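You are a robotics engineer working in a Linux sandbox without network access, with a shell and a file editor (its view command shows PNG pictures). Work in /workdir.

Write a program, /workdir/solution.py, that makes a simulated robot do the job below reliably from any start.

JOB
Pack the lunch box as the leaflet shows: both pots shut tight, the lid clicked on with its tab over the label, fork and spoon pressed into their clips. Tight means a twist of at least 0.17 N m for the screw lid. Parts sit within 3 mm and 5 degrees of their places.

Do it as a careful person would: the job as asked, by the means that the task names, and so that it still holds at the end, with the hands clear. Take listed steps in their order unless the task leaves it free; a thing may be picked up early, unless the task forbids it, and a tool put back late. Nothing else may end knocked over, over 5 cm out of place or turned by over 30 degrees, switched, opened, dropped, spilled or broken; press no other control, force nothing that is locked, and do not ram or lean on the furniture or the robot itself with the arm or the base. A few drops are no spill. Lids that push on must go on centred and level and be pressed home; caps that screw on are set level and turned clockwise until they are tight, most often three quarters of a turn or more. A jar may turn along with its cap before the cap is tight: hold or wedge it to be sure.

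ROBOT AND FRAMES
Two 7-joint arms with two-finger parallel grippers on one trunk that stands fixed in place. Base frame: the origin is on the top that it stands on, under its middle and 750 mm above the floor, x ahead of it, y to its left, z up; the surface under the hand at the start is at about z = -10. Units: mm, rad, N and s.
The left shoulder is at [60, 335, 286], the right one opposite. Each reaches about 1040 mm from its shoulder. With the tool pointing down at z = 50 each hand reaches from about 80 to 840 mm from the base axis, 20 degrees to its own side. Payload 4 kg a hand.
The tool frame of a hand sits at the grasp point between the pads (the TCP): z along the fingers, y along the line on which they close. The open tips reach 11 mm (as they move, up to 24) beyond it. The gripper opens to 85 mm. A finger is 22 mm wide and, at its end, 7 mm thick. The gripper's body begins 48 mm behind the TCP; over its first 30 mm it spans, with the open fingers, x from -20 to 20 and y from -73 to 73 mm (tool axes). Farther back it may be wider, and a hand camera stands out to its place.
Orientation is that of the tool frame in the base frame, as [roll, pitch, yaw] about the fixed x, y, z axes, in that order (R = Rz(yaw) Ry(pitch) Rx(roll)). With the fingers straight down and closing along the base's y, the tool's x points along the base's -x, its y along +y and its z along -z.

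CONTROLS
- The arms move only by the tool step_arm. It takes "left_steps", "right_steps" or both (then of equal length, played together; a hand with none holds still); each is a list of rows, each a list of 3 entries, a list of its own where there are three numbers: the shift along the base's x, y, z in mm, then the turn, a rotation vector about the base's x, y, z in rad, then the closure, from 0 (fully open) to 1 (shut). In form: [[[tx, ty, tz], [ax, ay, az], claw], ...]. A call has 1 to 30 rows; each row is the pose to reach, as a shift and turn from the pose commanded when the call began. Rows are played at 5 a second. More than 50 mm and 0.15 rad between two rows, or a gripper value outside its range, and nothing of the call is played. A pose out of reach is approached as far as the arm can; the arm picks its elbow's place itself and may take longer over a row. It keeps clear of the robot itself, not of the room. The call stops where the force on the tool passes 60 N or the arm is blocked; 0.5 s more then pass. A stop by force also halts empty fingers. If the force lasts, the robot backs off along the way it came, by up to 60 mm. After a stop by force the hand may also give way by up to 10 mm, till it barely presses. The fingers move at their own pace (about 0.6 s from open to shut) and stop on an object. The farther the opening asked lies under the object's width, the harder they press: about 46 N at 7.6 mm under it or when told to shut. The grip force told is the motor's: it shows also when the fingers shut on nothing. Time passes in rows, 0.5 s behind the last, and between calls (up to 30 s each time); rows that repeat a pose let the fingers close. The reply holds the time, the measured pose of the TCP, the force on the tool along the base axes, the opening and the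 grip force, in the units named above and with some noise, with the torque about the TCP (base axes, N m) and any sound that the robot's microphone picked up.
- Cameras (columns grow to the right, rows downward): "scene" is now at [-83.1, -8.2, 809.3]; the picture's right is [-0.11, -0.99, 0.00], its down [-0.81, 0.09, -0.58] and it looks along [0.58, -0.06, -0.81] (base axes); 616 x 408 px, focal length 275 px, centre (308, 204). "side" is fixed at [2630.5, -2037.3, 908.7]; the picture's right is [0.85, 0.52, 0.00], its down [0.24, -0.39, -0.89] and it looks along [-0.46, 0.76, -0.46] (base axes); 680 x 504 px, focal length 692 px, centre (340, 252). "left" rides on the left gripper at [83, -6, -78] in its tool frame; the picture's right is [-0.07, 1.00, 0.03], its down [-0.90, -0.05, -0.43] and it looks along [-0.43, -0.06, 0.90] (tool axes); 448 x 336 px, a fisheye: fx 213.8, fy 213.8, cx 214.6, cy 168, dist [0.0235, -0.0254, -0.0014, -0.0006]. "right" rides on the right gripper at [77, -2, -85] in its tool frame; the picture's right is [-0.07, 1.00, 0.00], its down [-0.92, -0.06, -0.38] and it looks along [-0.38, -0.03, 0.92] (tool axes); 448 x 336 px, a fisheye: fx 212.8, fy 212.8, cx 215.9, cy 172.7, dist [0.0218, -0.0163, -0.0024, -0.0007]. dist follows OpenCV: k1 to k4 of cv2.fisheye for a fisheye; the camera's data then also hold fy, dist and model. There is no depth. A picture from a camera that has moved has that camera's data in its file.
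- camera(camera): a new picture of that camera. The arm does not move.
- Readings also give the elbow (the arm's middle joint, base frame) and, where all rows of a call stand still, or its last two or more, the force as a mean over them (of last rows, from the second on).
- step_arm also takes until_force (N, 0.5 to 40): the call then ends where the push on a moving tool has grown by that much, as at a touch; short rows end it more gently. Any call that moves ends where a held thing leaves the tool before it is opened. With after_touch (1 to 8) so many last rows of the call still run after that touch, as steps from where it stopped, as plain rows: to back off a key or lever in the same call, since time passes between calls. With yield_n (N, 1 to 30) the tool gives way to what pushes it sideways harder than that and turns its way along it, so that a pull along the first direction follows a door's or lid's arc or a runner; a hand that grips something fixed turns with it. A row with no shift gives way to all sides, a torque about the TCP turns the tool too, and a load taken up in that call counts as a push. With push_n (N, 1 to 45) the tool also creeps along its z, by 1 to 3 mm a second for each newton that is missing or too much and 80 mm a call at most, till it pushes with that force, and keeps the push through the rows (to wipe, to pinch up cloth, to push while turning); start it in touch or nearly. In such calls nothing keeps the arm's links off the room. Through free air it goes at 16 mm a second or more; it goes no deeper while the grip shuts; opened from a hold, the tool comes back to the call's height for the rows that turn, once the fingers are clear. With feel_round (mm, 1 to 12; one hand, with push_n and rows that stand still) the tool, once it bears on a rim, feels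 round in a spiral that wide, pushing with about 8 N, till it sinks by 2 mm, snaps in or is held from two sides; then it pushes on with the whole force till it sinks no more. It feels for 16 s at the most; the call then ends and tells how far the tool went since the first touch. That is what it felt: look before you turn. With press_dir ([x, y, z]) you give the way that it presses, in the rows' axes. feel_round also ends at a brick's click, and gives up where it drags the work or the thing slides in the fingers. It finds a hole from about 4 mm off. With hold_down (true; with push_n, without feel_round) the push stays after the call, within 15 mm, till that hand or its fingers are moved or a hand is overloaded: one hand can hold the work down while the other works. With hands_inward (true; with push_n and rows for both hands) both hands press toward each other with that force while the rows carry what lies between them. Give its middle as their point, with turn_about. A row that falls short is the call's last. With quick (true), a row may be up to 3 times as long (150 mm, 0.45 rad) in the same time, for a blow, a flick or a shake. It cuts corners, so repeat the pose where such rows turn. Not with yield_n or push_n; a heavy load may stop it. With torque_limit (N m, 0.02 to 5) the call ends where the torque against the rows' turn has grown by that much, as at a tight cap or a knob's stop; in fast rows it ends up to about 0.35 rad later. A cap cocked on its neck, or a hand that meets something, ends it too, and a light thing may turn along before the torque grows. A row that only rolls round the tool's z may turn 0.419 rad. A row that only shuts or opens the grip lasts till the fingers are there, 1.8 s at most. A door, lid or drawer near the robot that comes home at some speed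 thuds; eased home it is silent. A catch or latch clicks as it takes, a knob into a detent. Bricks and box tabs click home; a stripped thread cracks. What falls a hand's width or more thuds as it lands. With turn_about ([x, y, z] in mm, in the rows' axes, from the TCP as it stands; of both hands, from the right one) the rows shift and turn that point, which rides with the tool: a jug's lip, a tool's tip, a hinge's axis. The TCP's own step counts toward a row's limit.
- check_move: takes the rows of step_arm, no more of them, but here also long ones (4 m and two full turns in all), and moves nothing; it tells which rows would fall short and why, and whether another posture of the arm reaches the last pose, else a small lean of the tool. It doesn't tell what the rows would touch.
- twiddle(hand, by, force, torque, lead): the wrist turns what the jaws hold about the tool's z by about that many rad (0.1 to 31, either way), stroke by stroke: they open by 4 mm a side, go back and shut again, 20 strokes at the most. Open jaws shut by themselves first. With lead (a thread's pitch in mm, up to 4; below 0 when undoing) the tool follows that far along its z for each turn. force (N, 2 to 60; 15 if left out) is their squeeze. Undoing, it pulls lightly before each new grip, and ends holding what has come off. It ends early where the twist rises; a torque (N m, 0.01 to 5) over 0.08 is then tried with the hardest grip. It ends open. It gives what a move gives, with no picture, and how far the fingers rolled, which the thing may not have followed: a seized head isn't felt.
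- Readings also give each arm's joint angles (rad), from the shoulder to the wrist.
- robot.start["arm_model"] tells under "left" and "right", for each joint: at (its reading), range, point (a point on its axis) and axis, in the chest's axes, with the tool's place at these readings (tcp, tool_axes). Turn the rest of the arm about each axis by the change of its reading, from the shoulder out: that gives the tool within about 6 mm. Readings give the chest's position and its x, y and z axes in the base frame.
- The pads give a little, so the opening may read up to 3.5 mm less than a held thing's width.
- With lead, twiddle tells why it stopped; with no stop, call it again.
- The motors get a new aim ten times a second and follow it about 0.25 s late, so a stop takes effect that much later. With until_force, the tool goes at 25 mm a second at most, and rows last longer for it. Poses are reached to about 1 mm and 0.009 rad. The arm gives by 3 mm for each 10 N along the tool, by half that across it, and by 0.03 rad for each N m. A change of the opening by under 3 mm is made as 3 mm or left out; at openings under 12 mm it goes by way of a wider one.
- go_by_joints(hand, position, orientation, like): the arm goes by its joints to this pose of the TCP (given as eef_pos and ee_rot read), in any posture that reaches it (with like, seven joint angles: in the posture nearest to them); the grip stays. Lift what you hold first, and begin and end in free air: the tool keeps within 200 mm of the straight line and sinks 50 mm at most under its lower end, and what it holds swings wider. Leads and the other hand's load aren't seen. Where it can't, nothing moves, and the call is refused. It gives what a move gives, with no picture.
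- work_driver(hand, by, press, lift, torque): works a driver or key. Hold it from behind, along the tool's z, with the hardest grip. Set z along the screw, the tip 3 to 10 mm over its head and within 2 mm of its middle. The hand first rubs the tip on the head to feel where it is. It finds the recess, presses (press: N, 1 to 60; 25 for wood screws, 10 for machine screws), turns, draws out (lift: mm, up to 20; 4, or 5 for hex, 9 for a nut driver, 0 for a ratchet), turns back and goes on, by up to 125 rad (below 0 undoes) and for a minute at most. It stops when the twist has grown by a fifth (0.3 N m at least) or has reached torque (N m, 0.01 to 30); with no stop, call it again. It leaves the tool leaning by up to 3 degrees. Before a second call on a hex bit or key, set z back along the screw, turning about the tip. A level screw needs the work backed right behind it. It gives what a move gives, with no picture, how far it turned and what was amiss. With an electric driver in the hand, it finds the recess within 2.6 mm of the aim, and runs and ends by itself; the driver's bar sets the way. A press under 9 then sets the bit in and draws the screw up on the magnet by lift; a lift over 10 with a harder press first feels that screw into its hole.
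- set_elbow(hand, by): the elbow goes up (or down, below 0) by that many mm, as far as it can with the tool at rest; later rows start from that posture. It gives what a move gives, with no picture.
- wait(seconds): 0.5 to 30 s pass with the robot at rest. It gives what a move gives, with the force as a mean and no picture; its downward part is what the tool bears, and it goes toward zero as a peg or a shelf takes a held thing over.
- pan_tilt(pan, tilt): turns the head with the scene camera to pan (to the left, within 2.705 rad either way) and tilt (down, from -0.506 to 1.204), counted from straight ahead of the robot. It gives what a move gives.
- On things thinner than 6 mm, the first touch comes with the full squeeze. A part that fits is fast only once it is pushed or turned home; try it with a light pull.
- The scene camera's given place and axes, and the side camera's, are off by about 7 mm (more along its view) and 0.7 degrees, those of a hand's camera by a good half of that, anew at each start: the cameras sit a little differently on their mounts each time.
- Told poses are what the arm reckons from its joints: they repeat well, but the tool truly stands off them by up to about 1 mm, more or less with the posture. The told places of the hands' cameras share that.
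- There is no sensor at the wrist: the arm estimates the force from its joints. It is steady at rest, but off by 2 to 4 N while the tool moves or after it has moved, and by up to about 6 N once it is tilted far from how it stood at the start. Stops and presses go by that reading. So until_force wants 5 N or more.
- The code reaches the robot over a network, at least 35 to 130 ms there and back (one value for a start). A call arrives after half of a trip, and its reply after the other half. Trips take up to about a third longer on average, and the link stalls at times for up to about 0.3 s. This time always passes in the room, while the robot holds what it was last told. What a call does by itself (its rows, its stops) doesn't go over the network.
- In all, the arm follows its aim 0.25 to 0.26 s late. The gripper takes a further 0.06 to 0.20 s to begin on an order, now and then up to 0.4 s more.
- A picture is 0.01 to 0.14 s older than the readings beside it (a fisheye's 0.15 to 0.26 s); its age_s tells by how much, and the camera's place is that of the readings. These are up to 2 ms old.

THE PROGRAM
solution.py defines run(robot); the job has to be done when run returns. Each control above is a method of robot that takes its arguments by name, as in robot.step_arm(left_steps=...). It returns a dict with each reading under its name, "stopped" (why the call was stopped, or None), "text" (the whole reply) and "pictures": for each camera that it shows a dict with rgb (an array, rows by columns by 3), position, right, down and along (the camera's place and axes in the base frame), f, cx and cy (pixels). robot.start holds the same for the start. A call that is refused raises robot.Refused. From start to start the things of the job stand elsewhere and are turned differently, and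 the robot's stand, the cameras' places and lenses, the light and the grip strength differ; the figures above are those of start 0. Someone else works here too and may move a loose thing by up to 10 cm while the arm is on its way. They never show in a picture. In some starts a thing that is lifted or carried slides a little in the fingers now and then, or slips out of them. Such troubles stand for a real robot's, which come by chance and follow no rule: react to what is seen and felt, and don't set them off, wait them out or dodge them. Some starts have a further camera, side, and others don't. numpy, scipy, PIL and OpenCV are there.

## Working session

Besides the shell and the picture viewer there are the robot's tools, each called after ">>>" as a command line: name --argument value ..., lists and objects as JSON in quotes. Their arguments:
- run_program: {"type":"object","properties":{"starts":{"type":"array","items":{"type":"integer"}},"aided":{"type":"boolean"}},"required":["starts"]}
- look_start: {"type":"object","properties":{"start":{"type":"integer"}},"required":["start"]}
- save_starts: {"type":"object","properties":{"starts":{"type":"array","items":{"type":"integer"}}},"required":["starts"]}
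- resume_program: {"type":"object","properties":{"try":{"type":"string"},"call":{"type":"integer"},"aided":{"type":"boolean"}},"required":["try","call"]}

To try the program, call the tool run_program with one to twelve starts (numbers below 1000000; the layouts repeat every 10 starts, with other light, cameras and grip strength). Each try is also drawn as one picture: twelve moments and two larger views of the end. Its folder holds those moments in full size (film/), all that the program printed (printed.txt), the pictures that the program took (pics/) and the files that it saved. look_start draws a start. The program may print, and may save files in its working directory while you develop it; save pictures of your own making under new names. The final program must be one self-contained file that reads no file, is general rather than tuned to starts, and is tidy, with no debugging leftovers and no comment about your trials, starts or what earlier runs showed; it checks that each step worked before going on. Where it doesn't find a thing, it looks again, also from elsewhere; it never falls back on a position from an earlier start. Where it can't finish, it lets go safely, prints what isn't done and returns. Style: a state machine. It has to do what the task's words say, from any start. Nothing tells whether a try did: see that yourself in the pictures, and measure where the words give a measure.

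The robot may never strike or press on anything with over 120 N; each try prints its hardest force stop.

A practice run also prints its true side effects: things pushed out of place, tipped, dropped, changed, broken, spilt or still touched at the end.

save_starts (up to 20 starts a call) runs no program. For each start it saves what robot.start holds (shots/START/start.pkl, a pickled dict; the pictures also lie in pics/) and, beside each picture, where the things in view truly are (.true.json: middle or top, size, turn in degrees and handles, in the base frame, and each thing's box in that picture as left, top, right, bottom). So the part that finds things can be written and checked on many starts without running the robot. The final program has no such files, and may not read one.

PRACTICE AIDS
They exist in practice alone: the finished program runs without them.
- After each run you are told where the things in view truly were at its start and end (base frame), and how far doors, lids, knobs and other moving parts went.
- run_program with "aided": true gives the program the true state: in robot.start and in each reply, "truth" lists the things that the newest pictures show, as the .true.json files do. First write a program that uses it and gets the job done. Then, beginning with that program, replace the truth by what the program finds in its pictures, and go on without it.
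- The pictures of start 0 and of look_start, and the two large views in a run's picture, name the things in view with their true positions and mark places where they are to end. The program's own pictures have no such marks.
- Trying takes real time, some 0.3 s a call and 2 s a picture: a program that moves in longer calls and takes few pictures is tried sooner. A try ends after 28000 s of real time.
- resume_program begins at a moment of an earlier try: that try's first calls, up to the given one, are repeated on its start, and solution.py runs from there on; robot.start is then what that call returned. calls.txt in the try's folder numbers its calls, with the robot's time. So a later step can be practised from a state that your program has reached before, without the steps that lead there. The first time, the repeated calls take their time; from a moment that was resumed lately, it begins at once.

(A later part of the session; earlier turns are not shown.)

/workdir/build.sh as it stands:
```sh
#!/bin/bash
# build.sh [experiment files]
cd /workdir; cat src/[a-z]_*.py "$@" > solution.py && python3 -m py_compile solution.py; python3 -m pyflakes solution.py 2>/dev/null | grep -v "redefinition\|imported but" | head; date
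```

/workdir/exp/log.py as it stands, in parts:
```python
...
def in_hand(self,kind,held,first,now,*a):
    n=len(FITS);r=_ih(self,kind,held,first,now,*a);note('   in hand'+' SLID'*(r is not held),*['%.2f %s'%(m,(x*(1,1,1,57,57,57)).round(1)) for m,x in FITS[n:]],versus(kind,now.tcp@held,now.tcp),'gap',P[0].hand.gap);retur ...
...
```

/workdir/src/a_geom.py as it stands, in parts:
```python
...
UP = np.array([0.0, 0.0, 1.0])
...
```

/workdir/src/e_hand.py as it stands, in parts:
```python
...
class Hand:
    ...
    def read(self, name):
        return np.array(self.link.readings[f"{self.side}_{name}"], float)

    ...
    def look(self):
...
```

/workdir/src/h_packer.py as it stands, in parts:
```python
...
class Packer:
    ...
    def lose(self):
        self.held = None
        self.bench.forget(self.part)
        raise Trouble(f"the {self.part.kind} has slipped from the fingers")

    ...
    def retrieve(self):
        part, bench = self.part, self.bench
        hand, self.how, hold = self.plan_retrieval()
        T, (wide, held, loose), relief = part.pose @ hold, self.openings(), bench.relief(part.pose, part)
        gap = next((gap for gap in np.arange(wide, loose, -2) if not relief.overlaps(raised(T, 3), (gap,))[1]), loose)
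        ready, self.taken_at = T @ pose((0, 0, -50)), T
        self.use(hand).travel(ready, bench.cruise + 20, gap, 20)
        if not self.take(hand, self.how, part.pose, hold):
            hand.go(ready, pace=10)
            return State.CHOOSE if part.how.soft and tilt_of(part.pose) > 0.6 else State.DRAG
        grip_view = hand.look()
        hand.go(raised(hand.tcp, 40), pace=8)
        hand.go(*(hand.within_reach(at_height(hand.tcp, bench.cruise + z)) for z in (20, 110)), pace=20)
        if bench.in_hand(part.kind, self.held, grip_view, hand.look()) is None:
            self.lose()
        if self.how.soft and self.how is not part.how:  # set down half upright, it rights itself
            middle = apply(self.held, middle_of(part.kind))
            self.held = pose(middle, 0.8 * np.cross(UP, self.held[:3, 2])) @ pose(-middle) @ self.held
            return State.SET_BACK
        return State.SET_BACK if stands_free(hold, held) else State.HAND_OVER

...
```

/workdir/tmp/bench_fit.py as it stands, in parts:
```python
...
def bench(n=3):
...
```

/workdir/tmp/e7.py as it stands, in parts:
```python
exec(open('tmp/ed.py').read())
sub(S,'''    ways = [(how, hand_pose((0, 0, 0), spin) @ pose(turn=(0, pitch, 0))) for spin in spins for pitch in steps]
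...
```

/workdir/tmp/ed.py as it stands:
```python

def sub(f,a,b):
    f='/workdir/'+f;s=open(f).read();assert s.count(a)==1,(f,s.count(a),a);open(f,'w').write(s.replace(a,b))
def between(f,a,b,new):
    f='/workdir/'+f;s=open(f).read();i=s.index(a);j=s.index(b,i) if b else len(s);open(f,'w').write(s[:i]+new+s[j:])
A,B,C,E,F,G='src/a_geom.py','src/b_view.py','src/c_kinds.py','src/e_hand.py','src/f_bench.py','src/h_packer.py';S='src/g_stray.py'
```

```bash
cd /workdir && cat src/a_geom.py src/b_view.py
```

```text
"""Packs the lunch box in the order of its leaflet.

A state machine (Packer) takes each part through locate, grasp, carry, seat, release, fasten and
check. All places come from the cameras: the known shapes of the set are searched for by colour
and then fitted to the edges in the pictures of the hand cameras, which are first calibrated on
the box itself. Seats, snaps and the twist of the screw lid are checked by touch and by sound.
"""

import time
from collections import namedtuple
from contextlib import suppress
from enum import Enum, auto
from functools import lru_cache
from itertools import product
from operator import itemgetter

import cv2
import numpy as np
from scipy.ndimage import gaussian_filter
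from scipy.spatial import ConvexHull, cKDTree
from scipy.spatial.transform import Rotation

PI = np.pi
UP = np.array([0.0, 0.0, 1.0])
LEVERS = np.array([1, 1, 1, 100, 100, 100])  # weigh the turn of a step against its shift
first_item = itemgetter(0)
inverse = np.linalg.inv


# ---------------------------------------------------------------------------
# Geometry. A pose is a 4 x 4 matrix, in mm.
# ---------------------------------------------------------------------------

def pose(place=(0, 0, 0), turn=(0, 0, 0)):
    T = np.eye(4)
    T[:3, :3] = cv2.Rodrigues(np.array(turn, float))[0]
    T[:3, 3] = place
    return T


def level(place, yaw=0.0):
    return pose(place, (0, 0, yaw))


def hand_pose(place, yaw):
    """Fingers straight down, the camera standing out in the direction yaw."""
    return level(place, yaw) @ pose(turn=(PI, 0, 0))


def raised(T, by):
    return pose((0, 0, by)) @ T


def at_height(T, z):
    return raised(T, z - T[2, 3])


def upright(T, z):
    return at_height(level(T[:3, 3], yaw_of(T)), z)


def nudged(T, step):
    """T shifted by step[:3] and turned about its origin by step[3:], in base axes."""
    N = pose(T[:3, 3] + step[:3], step[3:6])
    N[:3, :3] = N[:3, :3] @ T[:3, :3]
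    return N


def difference(A, B):
    """The step for which nudged(A, step) is B."""
    turn = Rotation.from_matrix(B[:3, :3] @ A[:3, :3].T).as_rotvec()
    return np.r_[B[:3, 3] - A[:3, 3], turn]


def apply(T, points):
    return np.asarray(points, float) @ T[:3, :3].T + T[:3, 3]


def yaw_of(T):
    return np.arctan2(T[1, 0], T[0, 0])


def tilt_of(T):
    return np.arccos(np.clip(T[2, 2], -1, 1))


def wrap(angle, period=2 * PI):
    return (angle + period / 2) % period - period / 2


def norm(v):
    return np.linalg.norm(v, axis=-1)


def unit(v):
    return v / (norm(v)[..., None] + 1e-12)


def ramp(v, zero, one):
    return np.clip((v - zero) / (one - zero), 0, 1)


def block(xs, ys, zs):
    return np.array([[x, y, z] for x in xs for y in ys for z in zs], float)


def turned(*profile):
    """Corner points of a body of revolution, from (radius, height) pairs."""
    a = np.arange(40) * PI / 20
    return np.vstack([np.c_[r * np.cos(a), r * np.sin(a), np.full(40, z)] for r, z in profile])


def rounded(half_x, half_y, radius, z):
    """Corner points of a rectangle with round corners."""
    points = []
    for k, (sx, sy) in enumerate(((1, 1), (-1, 1), (-1, -1), (1, -1))):
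        for a in (k + np.linspace(0, 1, 5)) * PI / 2:
            points.append((sx * (half_x - radius) + radius * np.cos(a),
                           sy * (half_y - radius) + radius * np.sin(a), z))
    return np.array(points)


# ---------------------------------------------------------------------------
# Pictures
# ---------------------------------------------------------------------------

# Middle and half width of the hue in degrees; the saturations from doubtful to sure.
HUES = {"teal": (173, 36, 0.20, 0.36), "yellow": (50, 19, 0.20, 0.65), "green": (88, 25, 0.27, 0.45),
        "orange": (25, 15, 0.42, 0.70), "pink": (336, 30, 0.22, 0.38), "red": (359, 21, 0.35, 0.52),
        "blue": (218, 22, 0.26, 0.42), "ice": (208, 22, 0.14, 0.30), "purple": (276, 28, 0.14, 0.30),
        "crust": (44, 22, 0.25, 0.75)}


class View:
    """A picture with its camera. `camera` maps (right, down, along) to the base frame."""

    def __init__(self, picture, mount_error=np.eye(4), balance=1.0):
        self.rgb = np.float32(picture["rgb"] / 255 * balance)
        self.tints = self.rgb - 0.9 * cv2.cvtColor(self.rgb, cv2.COLOR_RGB2GRAY)[..., None]
        self.told = pose(picture["position"])
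        axes = np.array([picture["right"], picture["down"], picture["along"]], float).T
        self.told[:3, :3] = Rotation.from_matrix(axes).as_matrix()
        self.camera = self.told @ mount_error
        self.focal = np.array([picture["f"], picture.get("fy", picture["f"])], float)
        self.centre = np.array([picture["cx"], picture["cy"]], float) - 0.5
        self.dist = picture["dist"] if picture.get("model") == "fisheye" else None
        lit = (cv2.blur(self.rgb.max(2), (3, 3)) > 0.035).astype(np.uint8)
        lit = cv2.morphologyEx(lit, cv2.MORPH_CLOSE, np.ones((15, 15), np.uint8))
        self.clear = self.lit = cv2.erode(lit, np.ones((7, 7), np.uint8)).astype(np.float32)
        self.hsv = cv2.split(cv2.cvtColor(cv2.GaussianBlur(self.rgb, (0, 0), 0.6), cv2.COLOR_RGB2HSV))
        hue, saturation, _ = self.hsv
        self.shades = np.intp(hue / 10) * (saturation > 0.15) * 6 + np.intp(saturation * 5.9)
        self.blown = picture["rgb"].max(2) > 248
        self.masks = {}

    @property
    def eye(self):
        return self.camera[:3, 3]

    def project(self, points):
        c = (np.asarray(points, float) - self.eye) @ self.camera[:3, :3]
        if self.dist is None:
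            return self.centre + self.focal * c[..., :2] / np.maximum(c[..., 2:], 1)
        r = np.hypot(c[..., 0], c[..., 1]) + 1e-9
        angle = np.minimum(np.arctan2(r, c[..., 2]), 1.45)
        bent = angle * np.polyval([*self.dist[::-1], 1], angle * angle)
        return self.centre + self.focal * c[..., :2] * (bent / r)[..., None]

    def sight(self, points):
        """How well places are seen, from 0 to 1: best from straight above."""
        points = np.array(points, ndmin=3)
        return np.squeeze(sample(self.clear, self.project(points)) * unit(self.eye - points)[..., 2] ** 4)

    def mask(self, colour):
        """How much each pixel looks like the colour, from 0 to 1."""
        if colour not in self.masks:
            hue, saturation, value = self.hsv
            if colour == "white":
                m = ramp(np.log(value + 0.01) - 3 * saturation, -2, -0.3)
            elif colour == "dark":
                m = ramp(saturation, 0.55, 0.4) * ramp(value, 0.55, 0.25)
            else:
                middle, half, doubtful, sure = HUES[colour]
                glare = np.clip(value / np.median(value[self.clear > 0]), 1, 1.6)  # pales a colour
                m = (ramp(abs(wrap(hue - middle, 360)) - 9 * (glare - 1), half + 4, half - 4)
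                     * ramp(saturation * glare ** 2, doubtful, sure) * ramp(value, 0.06, 0.14))
            self.masks[colour] = m.astype(np.float32)
        return self.masks[colour]

    def outline(self, corners, spacing=2.5):
        """Points on the outline of a convex body: two corners each and the share of the second."""
        rays = corners - self.eye
        ahead = unit(unit(rays).mean(0))
        across = unit(np.cross(ahead, self.camera[:3, 1] + 0.01 * self.camera[:3, 0]))
        flat = rays @ np.c_[across, np.cross(ahead, across)] / np.maximum(rays @ ahead, 1)[:, None]
        i = cv2.convexHull(np.float32(flat * 200), returnPoints=False)[:, 0]
        j = np.roll(i, -1)
        run = np.r_[0, np.cumsum(norm(unit(rays[i]) - unit(rays[j])) * self.focal[0] + 1e-9)]
        at = np.arange(min(spacing, run[-1]) / 2, run[-1], spacing)
        k = np.searchsorted(run, at) - 1
        t = (at - run[k]) / (run[k + 1] - run[k])
        near, far = norm(rays[i[k]]), norm(rays[j[k]])
        return i[k], j[k], (t * near / (t * near + (1 - t) * far))[:, None]

    def cover(self, bodies, margin=0):
        """The pixels that these convex bodies cover."""
        covered = np.zeros(self.clear.shape, np.uint8)
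        for corners in bodies:
            i, j, t = self.outline(corners)
            line = self.project(corners[i] * (1 - t) + corners[j] * t)
            cv2.fillPoly(covered, [np.int32(np.round(line * 8))], 1, shift=3)
        kernel = np.ones((2 * abs(margin) + 1,) * 2, np.uint8)
        return (cv2.dilate if margin > 0 else cv2.erode)(covered, kernel)

    def likeness(self, colour, corners, clear):
        """How much each pixel looks like a body: by its usual colour, and by the shades that lie
        inside its outline rather than around it. Also gives how much of the inside has the colour."""
        inside, rim, wide = (self.cover([corners], margin) * clear > 0.5 for margin in (-2, 2, 14))
        own, other = (np.bincount(self.shades[area], minlength=37 * 6) / (area.sum() + 20)
                      for area in (inside, wide & ~rim))
        learnt = np.float32((own + 0.001) / (own + other + 0.002))[self.shades]
        if colour == "white":
            learnt += 5 * np.log(self.hsv[2] + 0.05)
        return self.mask(colour) + learnt, np.maximum(self.mask(colour), 0.3 * self.blown)[inside]


def sample(image, pixels):
    pixels = np.float32(pixels)
    return cv2.remap(image, pixels[..., 0], pixels[..., 1], cv2.INTER_LINEAR)


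def find_edges(image, clear, likeness, pixels, normals, reach):
    """Where the likeness ends along each outward normal: offsets in pixels, found, visible."""
    s = np.arange(-reach - 4, reach + 4.1, 0.5)
    line = pixels[:, None] + s[None, :, None] * normals[:, None]
    side = (normals[:, ::-1] * (0.9, -0.9))[:, None]
    rgb = sum(sample(image, line + k * side) for k in (-1, 0, 1)) / 3
    mask = sum(sample(likeness, line + k * side) for k in (-1, 0, 1)) / 3
    free = sample(clear, line) > 0.99
    k = np.arange(8, len(s) - 8)
    fall = sum(mask[:, k - d] - mask[:, k + d] for d in (2, 3, 4, 5)) / 4
    slope = norm(rgb[:, k + 1] - rgb[:, k - 1])
    score = fall * np.sqrt(slope) * np.exp(-0.5 * (s[k] / reach) ** 2)
    score *= free[:, k - 4] & free[:, k] & free[:, k + 4]
    best = score.argmax(1)
    rows = np.arange(len(pixels))
    around = rgb[rows[:, None], k[best][:, None] + np.arange(-4, 5)]
    change = unit(around[:, 6:].mean(1) - around[:, :3].mean(1))
    weight = np.maximum(((around[:, 2:] - around[:, :-2]) * change[:, None]).sum(2), 0) ** 2 + 1e-12
    offset = s[k[best]] + weight @ np.arange(-1.5, 1.6, 0.5) / weight.sum(1)
    found = (fall[rows, best] > 0.25) & (slope[rows, best] > 0.02) & (score[rows, best] > 0)
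    return offset, found, free[:, len(s) // 2]


class Fit:
    """Parameters of a shape, fitted so that its outlines lie on the edges in some views.

    build(x, view) gives the shape as (colour, corners) of convex bodies; those without a colour
    are clear. The bodies from hidden(view) hide it. `leeway` is how far each parameter is expected
    to be off; 0 keeps it fixed. `tint` is the share of the inside that has the right colour; `merit`
    that of the visible outline that has an edge at its place, and less where the tint is low."""

    def __init__(self, build, start, leeway, views, reaches, hidden=lambda view: []):
        self.build, self.views, self.x = build, views, np.array(start, float)
        start, leeway = self.x.copy(), np.array(leeway, float)
        steps = np.diag(leeway)[leeway > 0]
        clear = [view.clear * (1 - view.cover(hidden(view))) for view in views]
        u = np.zeros(len(steps))
        self.merit = self.tint = 0.0
        for reach in reaches:
            self.pair_up(views, clear, reach)
            if sum(len(p[2]) for p in self.pairs) < 8:
                return
            slopes = np.array([(self.misses(self.x + 0.01 * d) - self.misses(self.x)) / 0.01
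                               for d in steps]).T
            miss, before = self.misses(self.x), u
            for scale in np.geomspace(reach, max(reach / 5, 0.45), 8):
                weight = 1 / (1 + ((miss + slopes @ (u - before)) / scale) ** 2) ** 1.5
                normal = slopes.T @ (slopes * weight[:, None]) + np.eye(len(u))
                u = np.linalg.solve(normal, slopes.T @ (weight * (slopes @ before - miss)))
            self.x = start + u @ steps
        support = (abs(self.misses(self.x)) < 1.1).sum() / max(self.visible, 20)
        self.tint = np.mean(self.tints + [0.5] * 5)
        self.merit = support * ramp(self.tint, 0.03, 0.3)

    def pair_up(self, views, clear, reach):
        self.pairs, self.tints, self.visible = [], [], 0
        for view, free in zip(views, clear):
            bodies = self.build(self.x, view)
            for n, (colour, corners) in enumerate(bodies):
                if colour is None:
                    continue
                i, j, t = view.outline(corners)
                points = corners[i] * (1 - t) + corners[j] * t
                pixels = view.project(points)
                along = unit(view.project(points + 0.1 * unit(corners[j] - corners[i])) - pixels)
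                normals = along[:, ::-1] * (1, -1)
                others = [b for m, (c, b) in enumerate(bodies) if m != n and c == colour]
                own = free * (1 - view.cover(others)) if others else free
                likeness, tints = view.likeness(colour, corners, own)
                self.tints.extend(tints)
                image = view.tints if colour in HUES else view.rgb
                offset, ok, visible = find_edges(image, own, likeness, pixels, normals, reach)
                edges = pixels + offset[:, None] * normals
                self.pairs.append((view, n, i[ok], j[ok], t[ok], edges[ok], normals[ok]))
                self.visible += visible.sum()

    def misses(self, x):
        bodies = {view: self.build(x, view) for view in self.views}
        out = []
        for view, n, i, j, t, edges, normals in self.pairs:
            corners = bodies[view][n][1]
            pixels = view.project(corners[i] * (1 - t) + corners[j] * t)
            out.append(((pixels - edges) * normals).sum(1))
        return np.concatenate(out)
```

```bash
cd /workdir && python3 - <<'E'
exec(open('tmp/ed.py').read())
sub(G,"""        if bench.in_hand(part.kind, self.held, grip_view, hand.look()) is None:
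            self.lose()
        if self.how.soft""","""        if hand.gap < 0.7 or bench.in_hand(part.kind, self.held, grip_view, hand.look()) is None:
            self.lose()
        if self.how.soft""")
sub(G,"0.8 * np.cross(UP, self.held[:3, 2])","0.65 * np.cross(UP, self.held[:3, 2])")
E
sed -n 288,306p src/h_packer.py; ./build.sh exp/log.py
```

```text
        """Brings the part over its place and sees there how it, the box and its base now stand."""
        part, bench, hand = self.part, self.bench, self.hand
        height = bench.skyline + 10 + hand.tcp[2, 3] - (hand.tcp @ self.held)[2, 3]
        over = self.best_target(hand, inverse(self.held), bench.goal(part))[1]
        hand.go(at_height(hand.tcp, height), pace=14)
        stops = (40, 0) if part.how.width > 20 else (0,)  # from right above, a bulky part hides its place
        for back in stops:
            hand.go(hand.within_reach(at_height(over, height) @ pose((-back, 0, 0))), pace=30)
            view = hand.look()
            self.held = bench.in_hand(part.kind, self.held, self.grip_view, view)
            if self.held is None:
                self.lose()
            hidden = bench.solids(part.kind, view.tcp @ self.held)
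            if part is not bench.lid and (back == stops[0] or bench.over_box(view.camera)):
                bench.track_box([view], hidden)
            if back and part.base and not bench.track_part(part.base, [view], hidden) and part.tries < 2:
                raise Trouble(f"the {part.base.kind} does not show where it was put")
        self.target = self.best_target(hand, inverse(self.held), bench.goal(part))[1]
        hand.go(at_height(self.target, height), pace=25)
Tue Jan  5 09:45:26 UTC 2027
```

>>> run_program --starts '[200,201,202,203,204,205,206,207,208,209]'

```text
start 200: the program ran to its end; ended at 1388 s after 883 calls; force stops 0; side effects: none; picture: runs/041_start200/film.png
truly, at the start (base frame, mm): long divider middle [362.0, -115.0, 21.0], turned -71.0 degrees; short divider middle [607.0, -219.0, 21.0], turned 76.0 degrees; short divider middle [596.0, -10.0, 21.0], turned -85.0 degrees; dip pot middle [364.0, 30.0, 19.0], turned 94.0 degrees; raisin pot middle [422.0, 194.0, 19.0], turned -100.0 degrees; baking cup middle [517.0, 42.0, 13.0], turned 94.0 degrees; mini quiche middle [580.0, 109.0, 15.0], turned -102.0 degrees; baking cup middle [511.0, 125.0, 13.0], turned 94.0 degrees; mini quiche middle [368.0, 103.0, 15.0], turned -149.0 degrees; clementine middle [483.0, 206.0, 21.0], turned 29.0 degrees; ice pack middle [349.0, 205.0, 14.0], turned -12.0 degrees; snap lid middle [422.0, 49.0, 7.0], turned -153.0 degrees; screw lid middle [438.0, 110.0, 7.0], turned 60.0 degrees; lunch box lid middle [460.0, -374.0, 16.0], turned -86.0 degrees; lunch fork middle [574.0, -383.0, 13.0], turned -76.0 degrees; lunch spoon middle [628.0, -373.0, 13.0], turned 94.0 degrees
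truly, at the end (base frame, mm): long divider middle [487.0, -131.0, 24.0], turned -87.0 degrees; short divider middle [485.0, -96.0, 24.0], turned 3.0 degrees; short divider middle [489.0, -166.0, 24.0], turned -177.0 degrees; dip pot middle [454.0, -203.0, 23.0], turned 93.0 degrees; raisin pot middle [527.0, -199.0, 23.0], turned -62.0 degrees; baking cup middle [450.0, -134.0, 16.0], turned 104.0 degrees; mini quiche middle [523.0, -128.0, 21.0], turned -28.0 degrees; baking cup middle [524.0, -129.0, 16.0], turned 35.0 degrees; mini quiche middle [451.0, -133.0, 21.0], turned -149.0 degrees; clementine middle [447.0, -62.0, 25.0], turned 89.0 degrees; ice pack middle [518.0, -58.0, 18.0], turned 93.0 degrees; snap lid middle [454.0, -203.0, 38.0], turned -123.0 degrees; screw lid middle [527.0, -199.0, 38.0], turned -15.0 degrees; lunch box lid middle [491.0, -131.0, 60.0], turned 93.0 degrees; lunch fork middle [531.0, -130.0, 65.0], turned 93.0 degrees; lunch spoon middle [444.0, -135.0, 65.0], turned 93.0 degrees
[883] The lunch box is packed.

start 201: the program ran to its end; ended at 1368 s after 905 calls; force stops 0; side effects: none; picture: runs/041_start201/film.png
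truly, at the start (base frame, mm): long divider middle [314.0, -135.0, 26.0], turned -54.0 degrees; short divider middle [583.0, -64.0, 26.0], turned -68.0 degrees; short divider middle [479.0, 80.0, 26.0], turned -54.0 degrees; dip pot middle [161.0, 144.0, 25.0], turned 31.0 degrees; raisin pot middle [184.0, 85.0, 25.0], turned 28.0 degrees; baking cup middle [370.0, 102.0, 18.0], turned 126.0 degrees; mini quiche middle [227.0, 186.0, 20.0], turned 112.0 degrees; baking cup middle [320.0, 171.0, 18.0], turned 126.0 degrees; mini quiche middle [270.0, 228.0, 20.0], turned 17.0 degrees; clementine middle [245.0, -6.0, 26.0], turned 142.0 degrees; ice pack middle [393.0, 197.0, 19.0], turned 163.0 degrees; snap lid middle [246.0, 125.0, 13.0], turned -72.0 degrees; screw lid middle [292.0, 52.0, 13.0], turned 145.0 degrees; lunch box lid middle [546.0, -304.0, 21.0], turned -69.0 degrees; lunch fork middle [640.0, -204.0, 18.0], turned 122.0 degrees; lunch spoon middle [687.0, -196.0, 18.0], turned 126.0 degrees
truly, at the end (base frame, mm): long divider middle [436.0, -64.0, 30.0], turned -54.0 degrees; short divider middle [457.0, -93.0, 30.0], turned -144.0 degrees; short divider middle [415.0, -35.0, 30.0], turned -144.0 degrees; dip pot middle [446.0, -144.0, 28.0], turned -59.0 degrees; raisin pot middle [508.0, -100.0, 28.0], turned -167.0 degrees; baking cup middle [405.0, -86.0, 21.0], turned 134.0 degrees; mini quiche middle [405.0, -86.0, 26.0], turned 36.0 degrees; baking cup middle [466.0, -41.0, 21.0], turned -159.0 degrees; mini quiche middle [465.0, -41.0, 26.0], turned -148.0 degrees; clementine middle [365.0, -26.0, 30.0], turned 36.0 degrees; ice pack middle [422.0, 16.0, 23.0], turned 126.0 degrees; snap lid middle [446.0, -144.0, 43.0], turned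 -147.0 degrees; screw lid middle [508.0, -100.0, 43.0], turned 105.0 degrees; lunch box lid middle [439.0, -62.0, 66.0], turned 126.0 degrees; lunch fork middle [473.0, -39.0, 71.0], turned 126.0 degrees; lunch spoon middle [401.0, -92.0, 71.0], turned 126.0 degrees
[186] GRASP: the fingers met something on their way down to the raisin pot
[905] The lunch box is packed.

start 202: the program ran to its end; ended at 1541 s after 983 calls; force stops 0; side effects: none; picture: runs/041_start202/film.png
truly, at the start (base frame, mm): long divider middle [341.0, -109.0, 22.0], turned -71.0 degrees; short divider middle [592.0, -179.0, 22.0], turned 114.0 degrees; short divider middle [578.0, -9.0, 22.0], turned 118.0 degrees; dip pot middle [311.0, 111.0, 21.0], turned -128.0 degrees; raisin pot middle [321.0, 51.0, 21.0], turned -65.0 degrees; baking cup middle [496.0, 61.0, 14.0], turned 95.0 degrees; mini quiche middle [566.0, 134.0, 16.0], turned 3.0 degrees; baking cup middle [488.0, 145.0, 14.0], turned 95.0 degrees; mini quiche middle [302.0, 204.0, 16.0], turned -97.0 degrees; clementine middle [458.0, 246.0, 23.0], turned -159.0 degrees; ice pack middle [392.0, 232.0, 16.0], turned -60.0 degrees; snap lid middle [401.0, 39.0, 9.0], turned 89.0 degrees; screw lid middle [399.0, 124.0, 9.0], turned 136.0 degrees; lunch box lid middle [450.0, -381.0, 18.0], turned -94.0 degrees; lunch fork middle [569.0, -360.0, 14.0], turned -85.0 degrees; lunch spoon middle [609.0, -347.0, 15.0], turned 84.0 degrees
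truly, at the end (base frame, mm): long divider middle [469.0, -112.0, 26.0], turned -85.0 degrees; short divider middle [472.0, -148.0, 26.0], turned -175.0 degrees; short divider middle [465.0, -77.0, 26.0], turned 5.0 degrees; dip pot middle [438.0, -188.0, 25.0], turned -112.0 degrees; raisin pot middle [511.0, -181.0, 25.0], turned 129.0 degrees; baking cup middle [432.0, -117.0, 18.0], turned 105.0 degrees; mini quiche middle [505.0, -110.0, 23.0], turned -13.0 degrees; baking cup middle [505.0, -110.0, 18.0], turned -164.0 degrees; mini quiche middle [433.0, -118.0, 23.0], turned -111.0 degrees; clementine middle [425.0, -45.0, 27.0], turned -99.0 degrees; ice pack middle [499.0, -39.0, 19.0], turned -85.0 degrees; snap lid middle [438.0, -188.0, 40.0], turned 178.0 degrees; screw lid middle [511.0, -181.0, 40.0], turned 155.0 degrees; lunch box lid middle [473.0, -112.0, 62.0], turned 95.0 degrees; lunch fork middle [513.0, -110.0, 68.0], turned 95.0 degrees; lunch spoon middle [425.0, -119.0, 68.0], turned 95.0 degrees
[144] SEAT: the short divider stops 39 mm over its place
[983] The lunch box is packed.

start 203: the program ran to its end; ended at 1396 s after 933 calls; force stops 0; side effects: none; picture: runs/041_start203/film.png
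truly, at the start (base frame, mm): long divider middle [348.0, -67.0, 23.0], turned -87.0 degrees; short divider middle [604.0, -157.0, 23.0], turned 109.0 degrees; short divider middle [592.0, 24.0, 23.0], turned 117.0 degrees; dip pot middle [433.0, 273.0, 21.0], turned 133.0 degrees; raisin pot middle [517.0, 298.0, 21.0], turned 26.0 degrees; baking cup middle [512.0, 119.0, 14.0], turned 93.0 degrees; mini quiche middle [360.0, 193.0, 16.0], turned -42.0 degrees; baking cup middle [508.0, 206.0, 14.0], turned 93.0 degrees; mini quiche middle [351.0, 126.0, 16.0], turned 63.0 degrees; clementine middle [349.0, 278.0, 23.0], turned 179.0 degrees; ice pack middle [586.0, 210.0, 16.0], turned 54.0 degrees; snap lid middle [444.0, 188.0, 9.0], turned -160.0 degrees; screw lid middle [414.0, 100.0, 9.0], turned -90.0 degrees; lunch box lid middle [436.0, -345.0, 18.0], turned -91.0 degrees; lunch fork middle [552.0, -339.0, 14.0], turned -95.0 degrees; lunch spoon middle [613.0, -332.0, 15.0], turned 84.0 degrees
truly, at the end (base frame, mm): long divider middle [473.0, -60.0, 26.0], turned -88.0 degrees; short divider middle [474.0, -97.0, 26.0], turned -178.0 degrees; short divider middle [471.0, -23.0, 26.0], turned -178.0 degrees; dip pot middle [437.0, -135.0, 25.0], turned 13.0 degrees; raisin pot middle [513.0, -132.0, 25.0], turned 41.0 degrees; baking cup middle [435.0, -61.0, 18.0], turned 73.0 degrees; mini quiche middle [435.0, -60.0, 23.0], turned -57.0 degrees; baking cup middle [511.0, -58.0, 18.0], turned 147.0 degrees; mini quiche middle [510.0, -57.0, 23.0], turned 167.0 degrees; clementine middle [432.0, 13.0, 27.0], turned 59.0 degrees; ice pack middle [508.0, 15.0, 20.0], turned -88.0 degrees; snap lid middle [437.0, -135.0, 41.0], turned -101.0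 degrees; screw lid middle [513.0, -132.0, 41.0], turned 168.0 degrees; lunch box lid middle [477.0, -60.0, 63.0], turned 92.0 degrees; lunch fork middle [519.0, -60.0, 70.0], turned 92.0 degrees; lunch spoon middle [427.0, -64.0, 70.0], turned 92.0 degrees
[933] The lunch box is packed.

start 204: the program ran to its end; ended at 1344 s after 909 calls; force stops 0; side effects: none; picture: runs/041_start204/film.png
truly, at the start (base frame, mm): long divider middle [338.0, -110.0, 23.0], turned -79.0 degrees; short divider middle [590.0, -157.0, 23.0], turned 66.0 degrees; short divider middle [577.0, 19.0, 23.0], turned 78.0 degrees; dip pot middle [302.0, 222.0, 21.0], turned -1.0 degrees; raisin pot middle [316.0, 160.0, 21.0], turned 21.0 degrees; baking cup middle [491.0, 91.0, 14.0], turned 98.0 degrees; mini quiche middle [409.0, 247.0, 16.0], turned 137.0 degrees; baking cup middle [480.0, 175.0, 14.0], turned 98.0 degrees; mini quiche middle [469.0, 259.0, 16.0], turned 179.0 degrees; clementine middle [327.0, 92.0, 23.0], turned -62.0 degrees; ice pack middle [553.0, 169.0, 16.0], turned -121.0 degrees; snap lid middle [407.0, 176.0, 9.0], turned -25.0 degrees; screw lid middle [425.0, 71.0, 9.0], turned 131.0 degrees; lunch box lid middle [453.0, -332.0, 18.0], turned -87.0 degrees; lunch fork middle [572.0, -330.0, 15.0], turned -89.0 degrees; lunch spoon middle [629.0, -323.0, 15.0], turned 98.0 degrees
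truly, at the end (base frame, mm): long divider middle [472.0, -85.0, 27.0], turned -83.0 degrees; short divider middle [477.0, -121.0, 27.0], turned 7.0 degrees; short divider middle [468.0, -50.0, 27.0], turned 7.0 degrees; dip pot middle [445.0, -160.0, 25.0], turned -15.0 degrees; raisin pot middle [518.0, -152.0, 25.0], turned -158.0 degrees; baking cup middle [436.0, -89.0, 18.0], turned -4.0 degrees; mini quiche middle [509.0, -81.0, 23.0], turned 23.0 degrees; baking cup middle [510.0, -81.0, 18.0], turned 86.0 degrees; mini quiche middle [436.0, -90.0, 23.0], turned -120.0 degrees; clementine middle [426.0, -18.0, 27.0], turned -78.0 degrees; ice pack middle [500.0, -11.0, 20.0], turned 98.0 degrees; snap lid middle [445.0, -160.0, 40.0], turned -25.0 degrees; screw lid middle [518.0, -152.0, 40.0], turned 44.0 degrees; lunch box lid middle [476.0, -85.0, 62.0], turned 97.0 degrees; lunch fork middle [517.0, -81.0, 68.0], turned 97.0 degrees; lunch spoon middle [429.0, -93.0, 68.0], turned 97.0 degrees
[909] The lunch box is packed.

start 205: the program ran to its end; ended at 1342 s after 866 calls; force stops 0; side effects: none; picture: runs/041_start205/film.png
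truly, at the start (base frame, mm): long divider middle [327.0, -14.0, 25.0], turned -82.0 degrees; short divider middle [582.0, -90.0, 25.0], turned -59.0 degrees; short divider middle [570.0, 102.0, 25.0], turned -78.0 degrees; dip pot middle [424.0, 354.0, 23.0], turned 171.0 degrees; raisin pot middle [363.0, 317.0, 23.0], turned 3.0 degrees; baking cup middle [468.0, 180.0, 16.0], turned 98.0 degrees; mini quiche middle [300.0, 311.0, 18.0], turned 127.0 degrees; baking cup middle [456.0, 264.0, 16.0], turned 98.0 degrees; mini quiche middle [312.0, 137.0, 18.0], turned -159.0 degrees; clementine middle [308.0, 227.0, 25.0], turned -172.0 degrees; ice pack middle [529.0, 264.0, 18.0], turned 5.0 degrees; snap lid middle [382.0, 243.0, 11.0], turned 167.0 degrees; screw lid middle [403.0, 163.0, 11.0], turned -8.0 degrees; lunch box lid middle [439.0, -279.0, 20.0], turned -80.0 degrees; lunch fork middle [568.0, -249.0, 16.0], turned -70.0 degrees; lunch spoon middle [605.0, -246.0, 17.0], turned 102.0 degrees
truly, at the end (base frame, mm): long divider middle [445.0, 2.0, 29.0], turned -83.0 degrees; short divider middle [449.0, -34.0, 29.0], turned -172.0 degrees; short divider middle [440.0, 37.0, 29.0], turned 8.0 degrees; dip pot middle [418.0, -74.0, 27.0], turned 36.0 degrees; raisin pot middle [491.0, -65.0, 27.0], turned -114.0 degrees; baking cup middle [408.0, -3.0, 20.0], turned 173.0 degrees; mini quiche middle [408.0, -2.0, 25.0], turned 170.0 degrees; baking cup middle [481.0, 6.0, 20.0], turned -26.0 degrees; mini quiche middle [480.0, 7.0, 25.0], turned -100.0 degrees; clementine middle [398.0, 68.0, 29.0], turned -173.0 degrees; ice pack middle [473.0, 78.0, 22.0], turned -82.0 degrees; snap lid middle [418.0, -74.0, 42.0], turned 152.0 degrees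; screw lid middle [491.0, -65.0, 42.0], turned -9.0 degrees; lunch box lid middle [449.0, 2.0, 64.0], turned 98.0 degrees; lunch fork middle [489.0, 6.0, 70.0], turned 97.0 degrees; lunch spoon middle [401.0, -6.0, 70.0], turned 97.0 degrees
[866] The lunch box is packed.

start 206: the program ran to its end; ended at 1380 s after 913 calls; force stops 0; side effects: none; picture: runs/041_start206/film.png
truly, at the start (base frame, mm): long divider middle [342.0, -123.0, 21.0], turned -53.0 degrees; short divider middle [559.0, -59.0, 21.0], turned 116.0 degrees; short divider middle [480.0, 109.0, 21.0], turned -50.0 degrees; dip pot middle [229.0, 200.0, 19.0], turned -152.0 degrees; raisin pot middle [187.0, 75.0, 19.0], turned 43.0 degrees; baking cup middle [371.0, 109.0, 13.0], turned 127.0 degrees; mini quiche middle [165.0, 157.0, 15.0], turned -122.0 degrees; baking cup middle [321.0, 175.0, 13.0], turned 127.0 degrees; mini quiche middle [393.0, 210.0, 15.0], turned -152.0 degrees; clementine middle [239.0, -7.0, 21.0], turned -141.0 degrees; ice pack middle [266.0, 253.0, 14.0], turned -38.0 degrees; snap lid middle [272.0, 122.0, 8.0], turned -16.0 degrees; screw lid middle [303.0, 43.0, 8.0], turned 32.0 degrees; lunch box lid middle [564.0, -274.0, 16.0], turned 133.0 degrees; lunch fork middle [649.0, -207.0, 13.0], turned 127.0 degrees; lunch spoon middle [700.0, -175.0, 13.0], turned 124.0 degrees
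truly, at the end (base frame, mm): long divider middle [435.0, -52.0, 25.0], turned -52.0 degrees; short divider middle [413.0, -25.0, 25.0], turned -142.0 degrees; short divider middle [457.0, -80.0, 25.0], turned 38.0 degrees; dip pot middle [450.0, -130.0, 23.0], turned -139.0 degrees; raisin pot middle [508.0, -86.0, 23.0], turned 77.0 degrees; baking cup middle [406.0, -75.0, 16.0], turned 161.0 degrees; mini quiche middle [406.0, -75.0, 21.0], turned 147.0 degrees; baking cup middle [463.0, -31.0, 16.0], turned -132.0 degrees; mini quiche middle [464.0, -31.0, 21.0], turned 146.0 degrees; clementine middle [363.0, -19.0, 25.0], turned -171.0 degrees; ice pack middle [420.0, 25.0, 18.0], turned -53.0 degrees; snap lid middle [450.0, -130.0, 38.0], turned -92.0 degrees; screw lid middle [508.0, -86.0, 38.0], turned 108.0 degrees; lunch box lid middle [438.0, -50.0, 60.0], turned 128.0 degrees; lunch fork middle [470.0, -27.0, 65.0], turned 128.0 degrees; lunch spoon middle [402.0, -81.0, 65.0], turned 128.0 degrees
[913] The lunch box is packed.

start 207: the program ran to its end; ended at 1369 s after 900 calls; force stops 0; side effects: none; picture: runs/041_start207/film.png
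truly, at the start (base frame, mm): long divider middle [332.0, -60.0, 25.0], turned -86.0 degrees; short divider middle [600.0, -119.0, 25.0], turned -73.0 degrees; short divider middle [584.0, 47.0, 25.0], turned -58.0 degrees; dip pot middle [354.0, 110.0, 24.0], turned 37.0 degrees; raisin pot middle [459.0, 330.0, 24.0], turned 132.0 degrees; baking cup middle [493.0, 146.0, 17.0], turned 96.0 degrees; mini quiche middle [571.0, 245.0, 19.0], turned -143.0 degrees; baking cup middle [484.0, 232.0, 17.0], turned 96.0 degrees; mini quiche middle [319.0, 308.0, 19.0], turned 173.0 degrees; clementine middle [319.0, 234.0, 26.0], turned -167.0 degrees; ice pack middle [397.0, 321.0, 18.0], turned 103.0 degrees; snap lid middle [428.0, 133.0, 11.0], turned 33.0 degrees; screw lid middle [418.0, 201.0, 11.0], turned 175.0 degrees; lunch box lid middle [445.0, -287.0, 20.0], turned 86.0 degrees; lunch fork middle [582.0, -279.0, 17.0], turned -83.0 degrees; lunch spoon middle [620.0, -280.0, 17.0], turned 96.0 degrees
truly, at the end (base frame, mm): long divider middle [464.0, -33.0, 29.0], turned -84.0 degrees; short divider middle [460.0, 3.0, 29.0], turned -174.0 degrees; short divider middle [468.0, -69.0, 29.0], turned 6.0 degrees; dip pot middle [433.0, -109.0, 27.0], turned 130.0 degrees; raisin pot middle [508.0, -103.0, 27.0], turned -104.0 degrees; baking cup middle [501.0, -29.0, 20.0], turned -4.0 degrees; mini quiche middle [501.0, -29.0, 26.0], turned -84.0 degrees; baking cup middle [426.0, -37.0, 20.0], turned 62.0 degrees; mini quiche middle [427.0, -36.0, 26.0], turned 157.0 degrees; clementine middle [419.0, 36.0, 29.0], turned 178.0 degrees; ice pack middle [495.0, 43.0, 22.0], turned 96.0 degrees; snap lid middle [433.0, -109.0, 43.0], turned -51.0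 degrees; screw lid middle [508.0, -103.0, 43.0], turned 84.0 degrees; lunch box lid middle [467.0, -32.0, 65.0], turned 96.0 degrees; lunch fork middle [509.0, -29.0, 71.0], turned 96.0 degrees; lunch spoon middle [419.0, -39.0, 71.0], turned 96.0 degrees
[900] The lunch box is packed.

start 208: the simulator could not run this start; take another

start 209: the program ran to its end; ended at 1410 s after 919 calls; force stops 2, the hardest at 64 N; side effects: none; picture: runs/041_start209/film.png
truly, at the start (base frame, mm): long divider middle [323.0, -18.0, 27.0], turned -102.0 degrees; short divider middle [531.0, -156.0, 27.0], turned 50.0 degrees; short divider middle [574.0, -2.0, 27.0], turned 83.0 degrees; dip pot middle [373.0, 119.0, 26.0], turned -29.0 degrees; raisin pot middle [479.0, 296.0, 26.0], turned 83.0 degrees; baking cup middle [516.0, 101.0, 19.0], turned 78.0 degrees; mini quiche middle [383.0, 201.0, 21.0], turned -67.0 degrees; baking cup middle [533.0, 182.0, 19.0], turned 78.0 degrees; mini quiche middle [535.0, 254.0, 21.0], turned 73.0 degrees; clementine middle [407.0, 280.0, 28.0], turned 75.0 degrees; ice pack middle [599.0, 153.0, 20.0], turned 165.0 degrees; snap lid middle [469.0, 206.0, 14.0], turned 100.0 degrees; screw lid middle [442.0, 98.0, 14.0], turned 104.0 degrees; lunch box lid middle [343.0, -280.0, 22.0], turned -112.0 degrees; lunch fork middle [457.0, -317.0, 19.0], turned -102.0 degrees; lunch spoon middle [507.0, -314.0, 20.0], turned 69.0 degrees
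truly, at the end (base frame, mm): long divider middle [437.0, -56.0, 31.0], turned -103.0 degrees; short divider middle [429.0, -90.0, 31.0], turned -13.0 degrees; short divider middle [444.0, -21.0, 31.0], turned -13.0 degrees; dip pot middle [385.0, -116.0, 29.0], turned -59.0 degrees; raisin pot middle [456.0, -131.0, 29.0], turned 117.0 degrees; baking cup middle [401.0, -46.0, 23.0], turned 43.0 degrees; mini quiche middle [401.0, -46.0, 28.0], turned -97.0 degrees; baking cup middle [473.0, -63.0, 23.0], turned -22.0 degrees; mini quiche middle [472.0, -63.0, 28.0], turned 25.0 degrees; clementine middle [415.0, 22.0, 31.0], turned 120.0 degrees; ice pack middle [488.0, 5.0, 24.0], turned -103.0 degrees; snap lid middle [385.0, -116.0, 44.0], turned 145.0 degrees; screw lid middle [456.0, -131.0, 44.0], turned 166.0 degrees; lunch box lid middle [440.0, -56.0, 66.0], turned 77.0 degrees; lunch fork middle [479.0, -66.0, 72.0], turned 77.0 degrees; lunch spoon middle [394.0, -48.0, 72.0], turned 77.0 degrees
[919] The lunch box is packed.
```

```bash
cd /workdir; ls runs | tail -12; grep -h "   !" runs/041_start209/trace.txt | grep -v heard | cut -c1-200; grep -B6 -A8 "stops 39" runs/041_start202/trace.txt | cut -c1-200; grep -B6 -A8 "fingers met" runs/041_start201/trace.txt | cut -c1-200
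```

```text
038_start80
039_start80
040_start80
041_start200
041_start201
041_start202
041_start203
041_start204
041_start205
041_start206
041_start207
041_start209
 377  634.0    ! stopped in row 6 (right hand): the held thing left the tool; the commanded pose is now the measured one 
 385  644.1    ! stopped in row 2 (right hand): the force on the tool passed its limit at 62 N (the readings are from after the stops so far: 1, the hardest at 62 N
 390  650.5    ! stopped in row 3 (right hand): the force on the tool passed its limit at 64 N (the readings are from after the stops so far: 2, the hardest at 64 N
 392  652.7    ! stopped in row 2 (right hand): the torque grew by the amount asked; the commanded pose is now the measured one stops so far: 2, the hardest at 64 N
 401  664.8    ! stopped in row 2 (right hand): the torque grew by the amount asked; the commanded pose is now the measured one stops so far: 2, the hardest at 64 N
 111  222.0 carry right m 98 98 98 99
 119  231.6    met at 34.0 [-0.  0.]
 126  238.8    met at 34.9 [-0. -1.]
 132  245.5    met at 33.1 [-0.  1.]
 136  250.6    met at 30.8 [-0. -2.]
 142  256.5    met at 34.5 [-0.  2.]
 144  258.7 >>> SEAT: the short divider stops 39 mm over its place
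 153  273.8 recover right 
 171  308.6 take_stock [('short divider', '')]
 171  308.6 == LOCATE short divider
 176  329.3 locate right m 94 3  gap 85.1 0.0 w -1.4
 187  340.7 grasp right m 95  gap 2.8 35.0 w -1.4
 190  345.7    in hand 1.00 [ 0.6  0.4 -2.   0.   0.4  0.1] 0.95 [ 0.   0.6  1.7  0.  -0.2  0.2]  gap 2.8
 191  347.5 carry right m 100 94 100 100
 200  361.4    met at -0.1 [0. 0.]
 154  271.0 carry right m 93 67 75 76 75 44 75
 163  284.3    met at 0.3 [0. 0.]
 166  286.7 seat -> RELEASE d [-0.15 -0.61  0.15] push 9.1 w -0.1 yaw -90
 175  301.5 check right m 95 81 81 81 sho[0.4 2.7]0.1 sho[-0.1 -2.7]0.1 
 175  301.5 == LOCATE raisin pot
 179  307.4 locate right m 97 96  gap 85.1 0.1 w -0.1
 186  315.6 >>> GRASP: the fingers met something on their way down to the raisin pot
 186  315.6 recover right 
 210  368.8 take_stock [('raisin pot', '')]
 210  368.8 == LOCATE raisin pot
 215  390.2 locate right m 84  gap 85.1 0.0 w -0.0
 226  401.0 grasp right m 78  gap 44.8 4.0 w -0.0
 229  406.2    in hand 0.74 [ 0.5 -0.2 -0.5  0.   0.1 -0. ] 0.96 [ 0.1 -0.5 -0.2  0.   0.5  0. ]  gap 44.8
 231  407.9    in hand 0.74 [ 0.5 -0.2 -0.5  0.   0.1 -0. ] 0.97 [ 0.6 -0.1 -0.1  0.   0.3  0. ]  gap 44.8
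 232  411.6 carry right m 73 96 100 100 73 96
```

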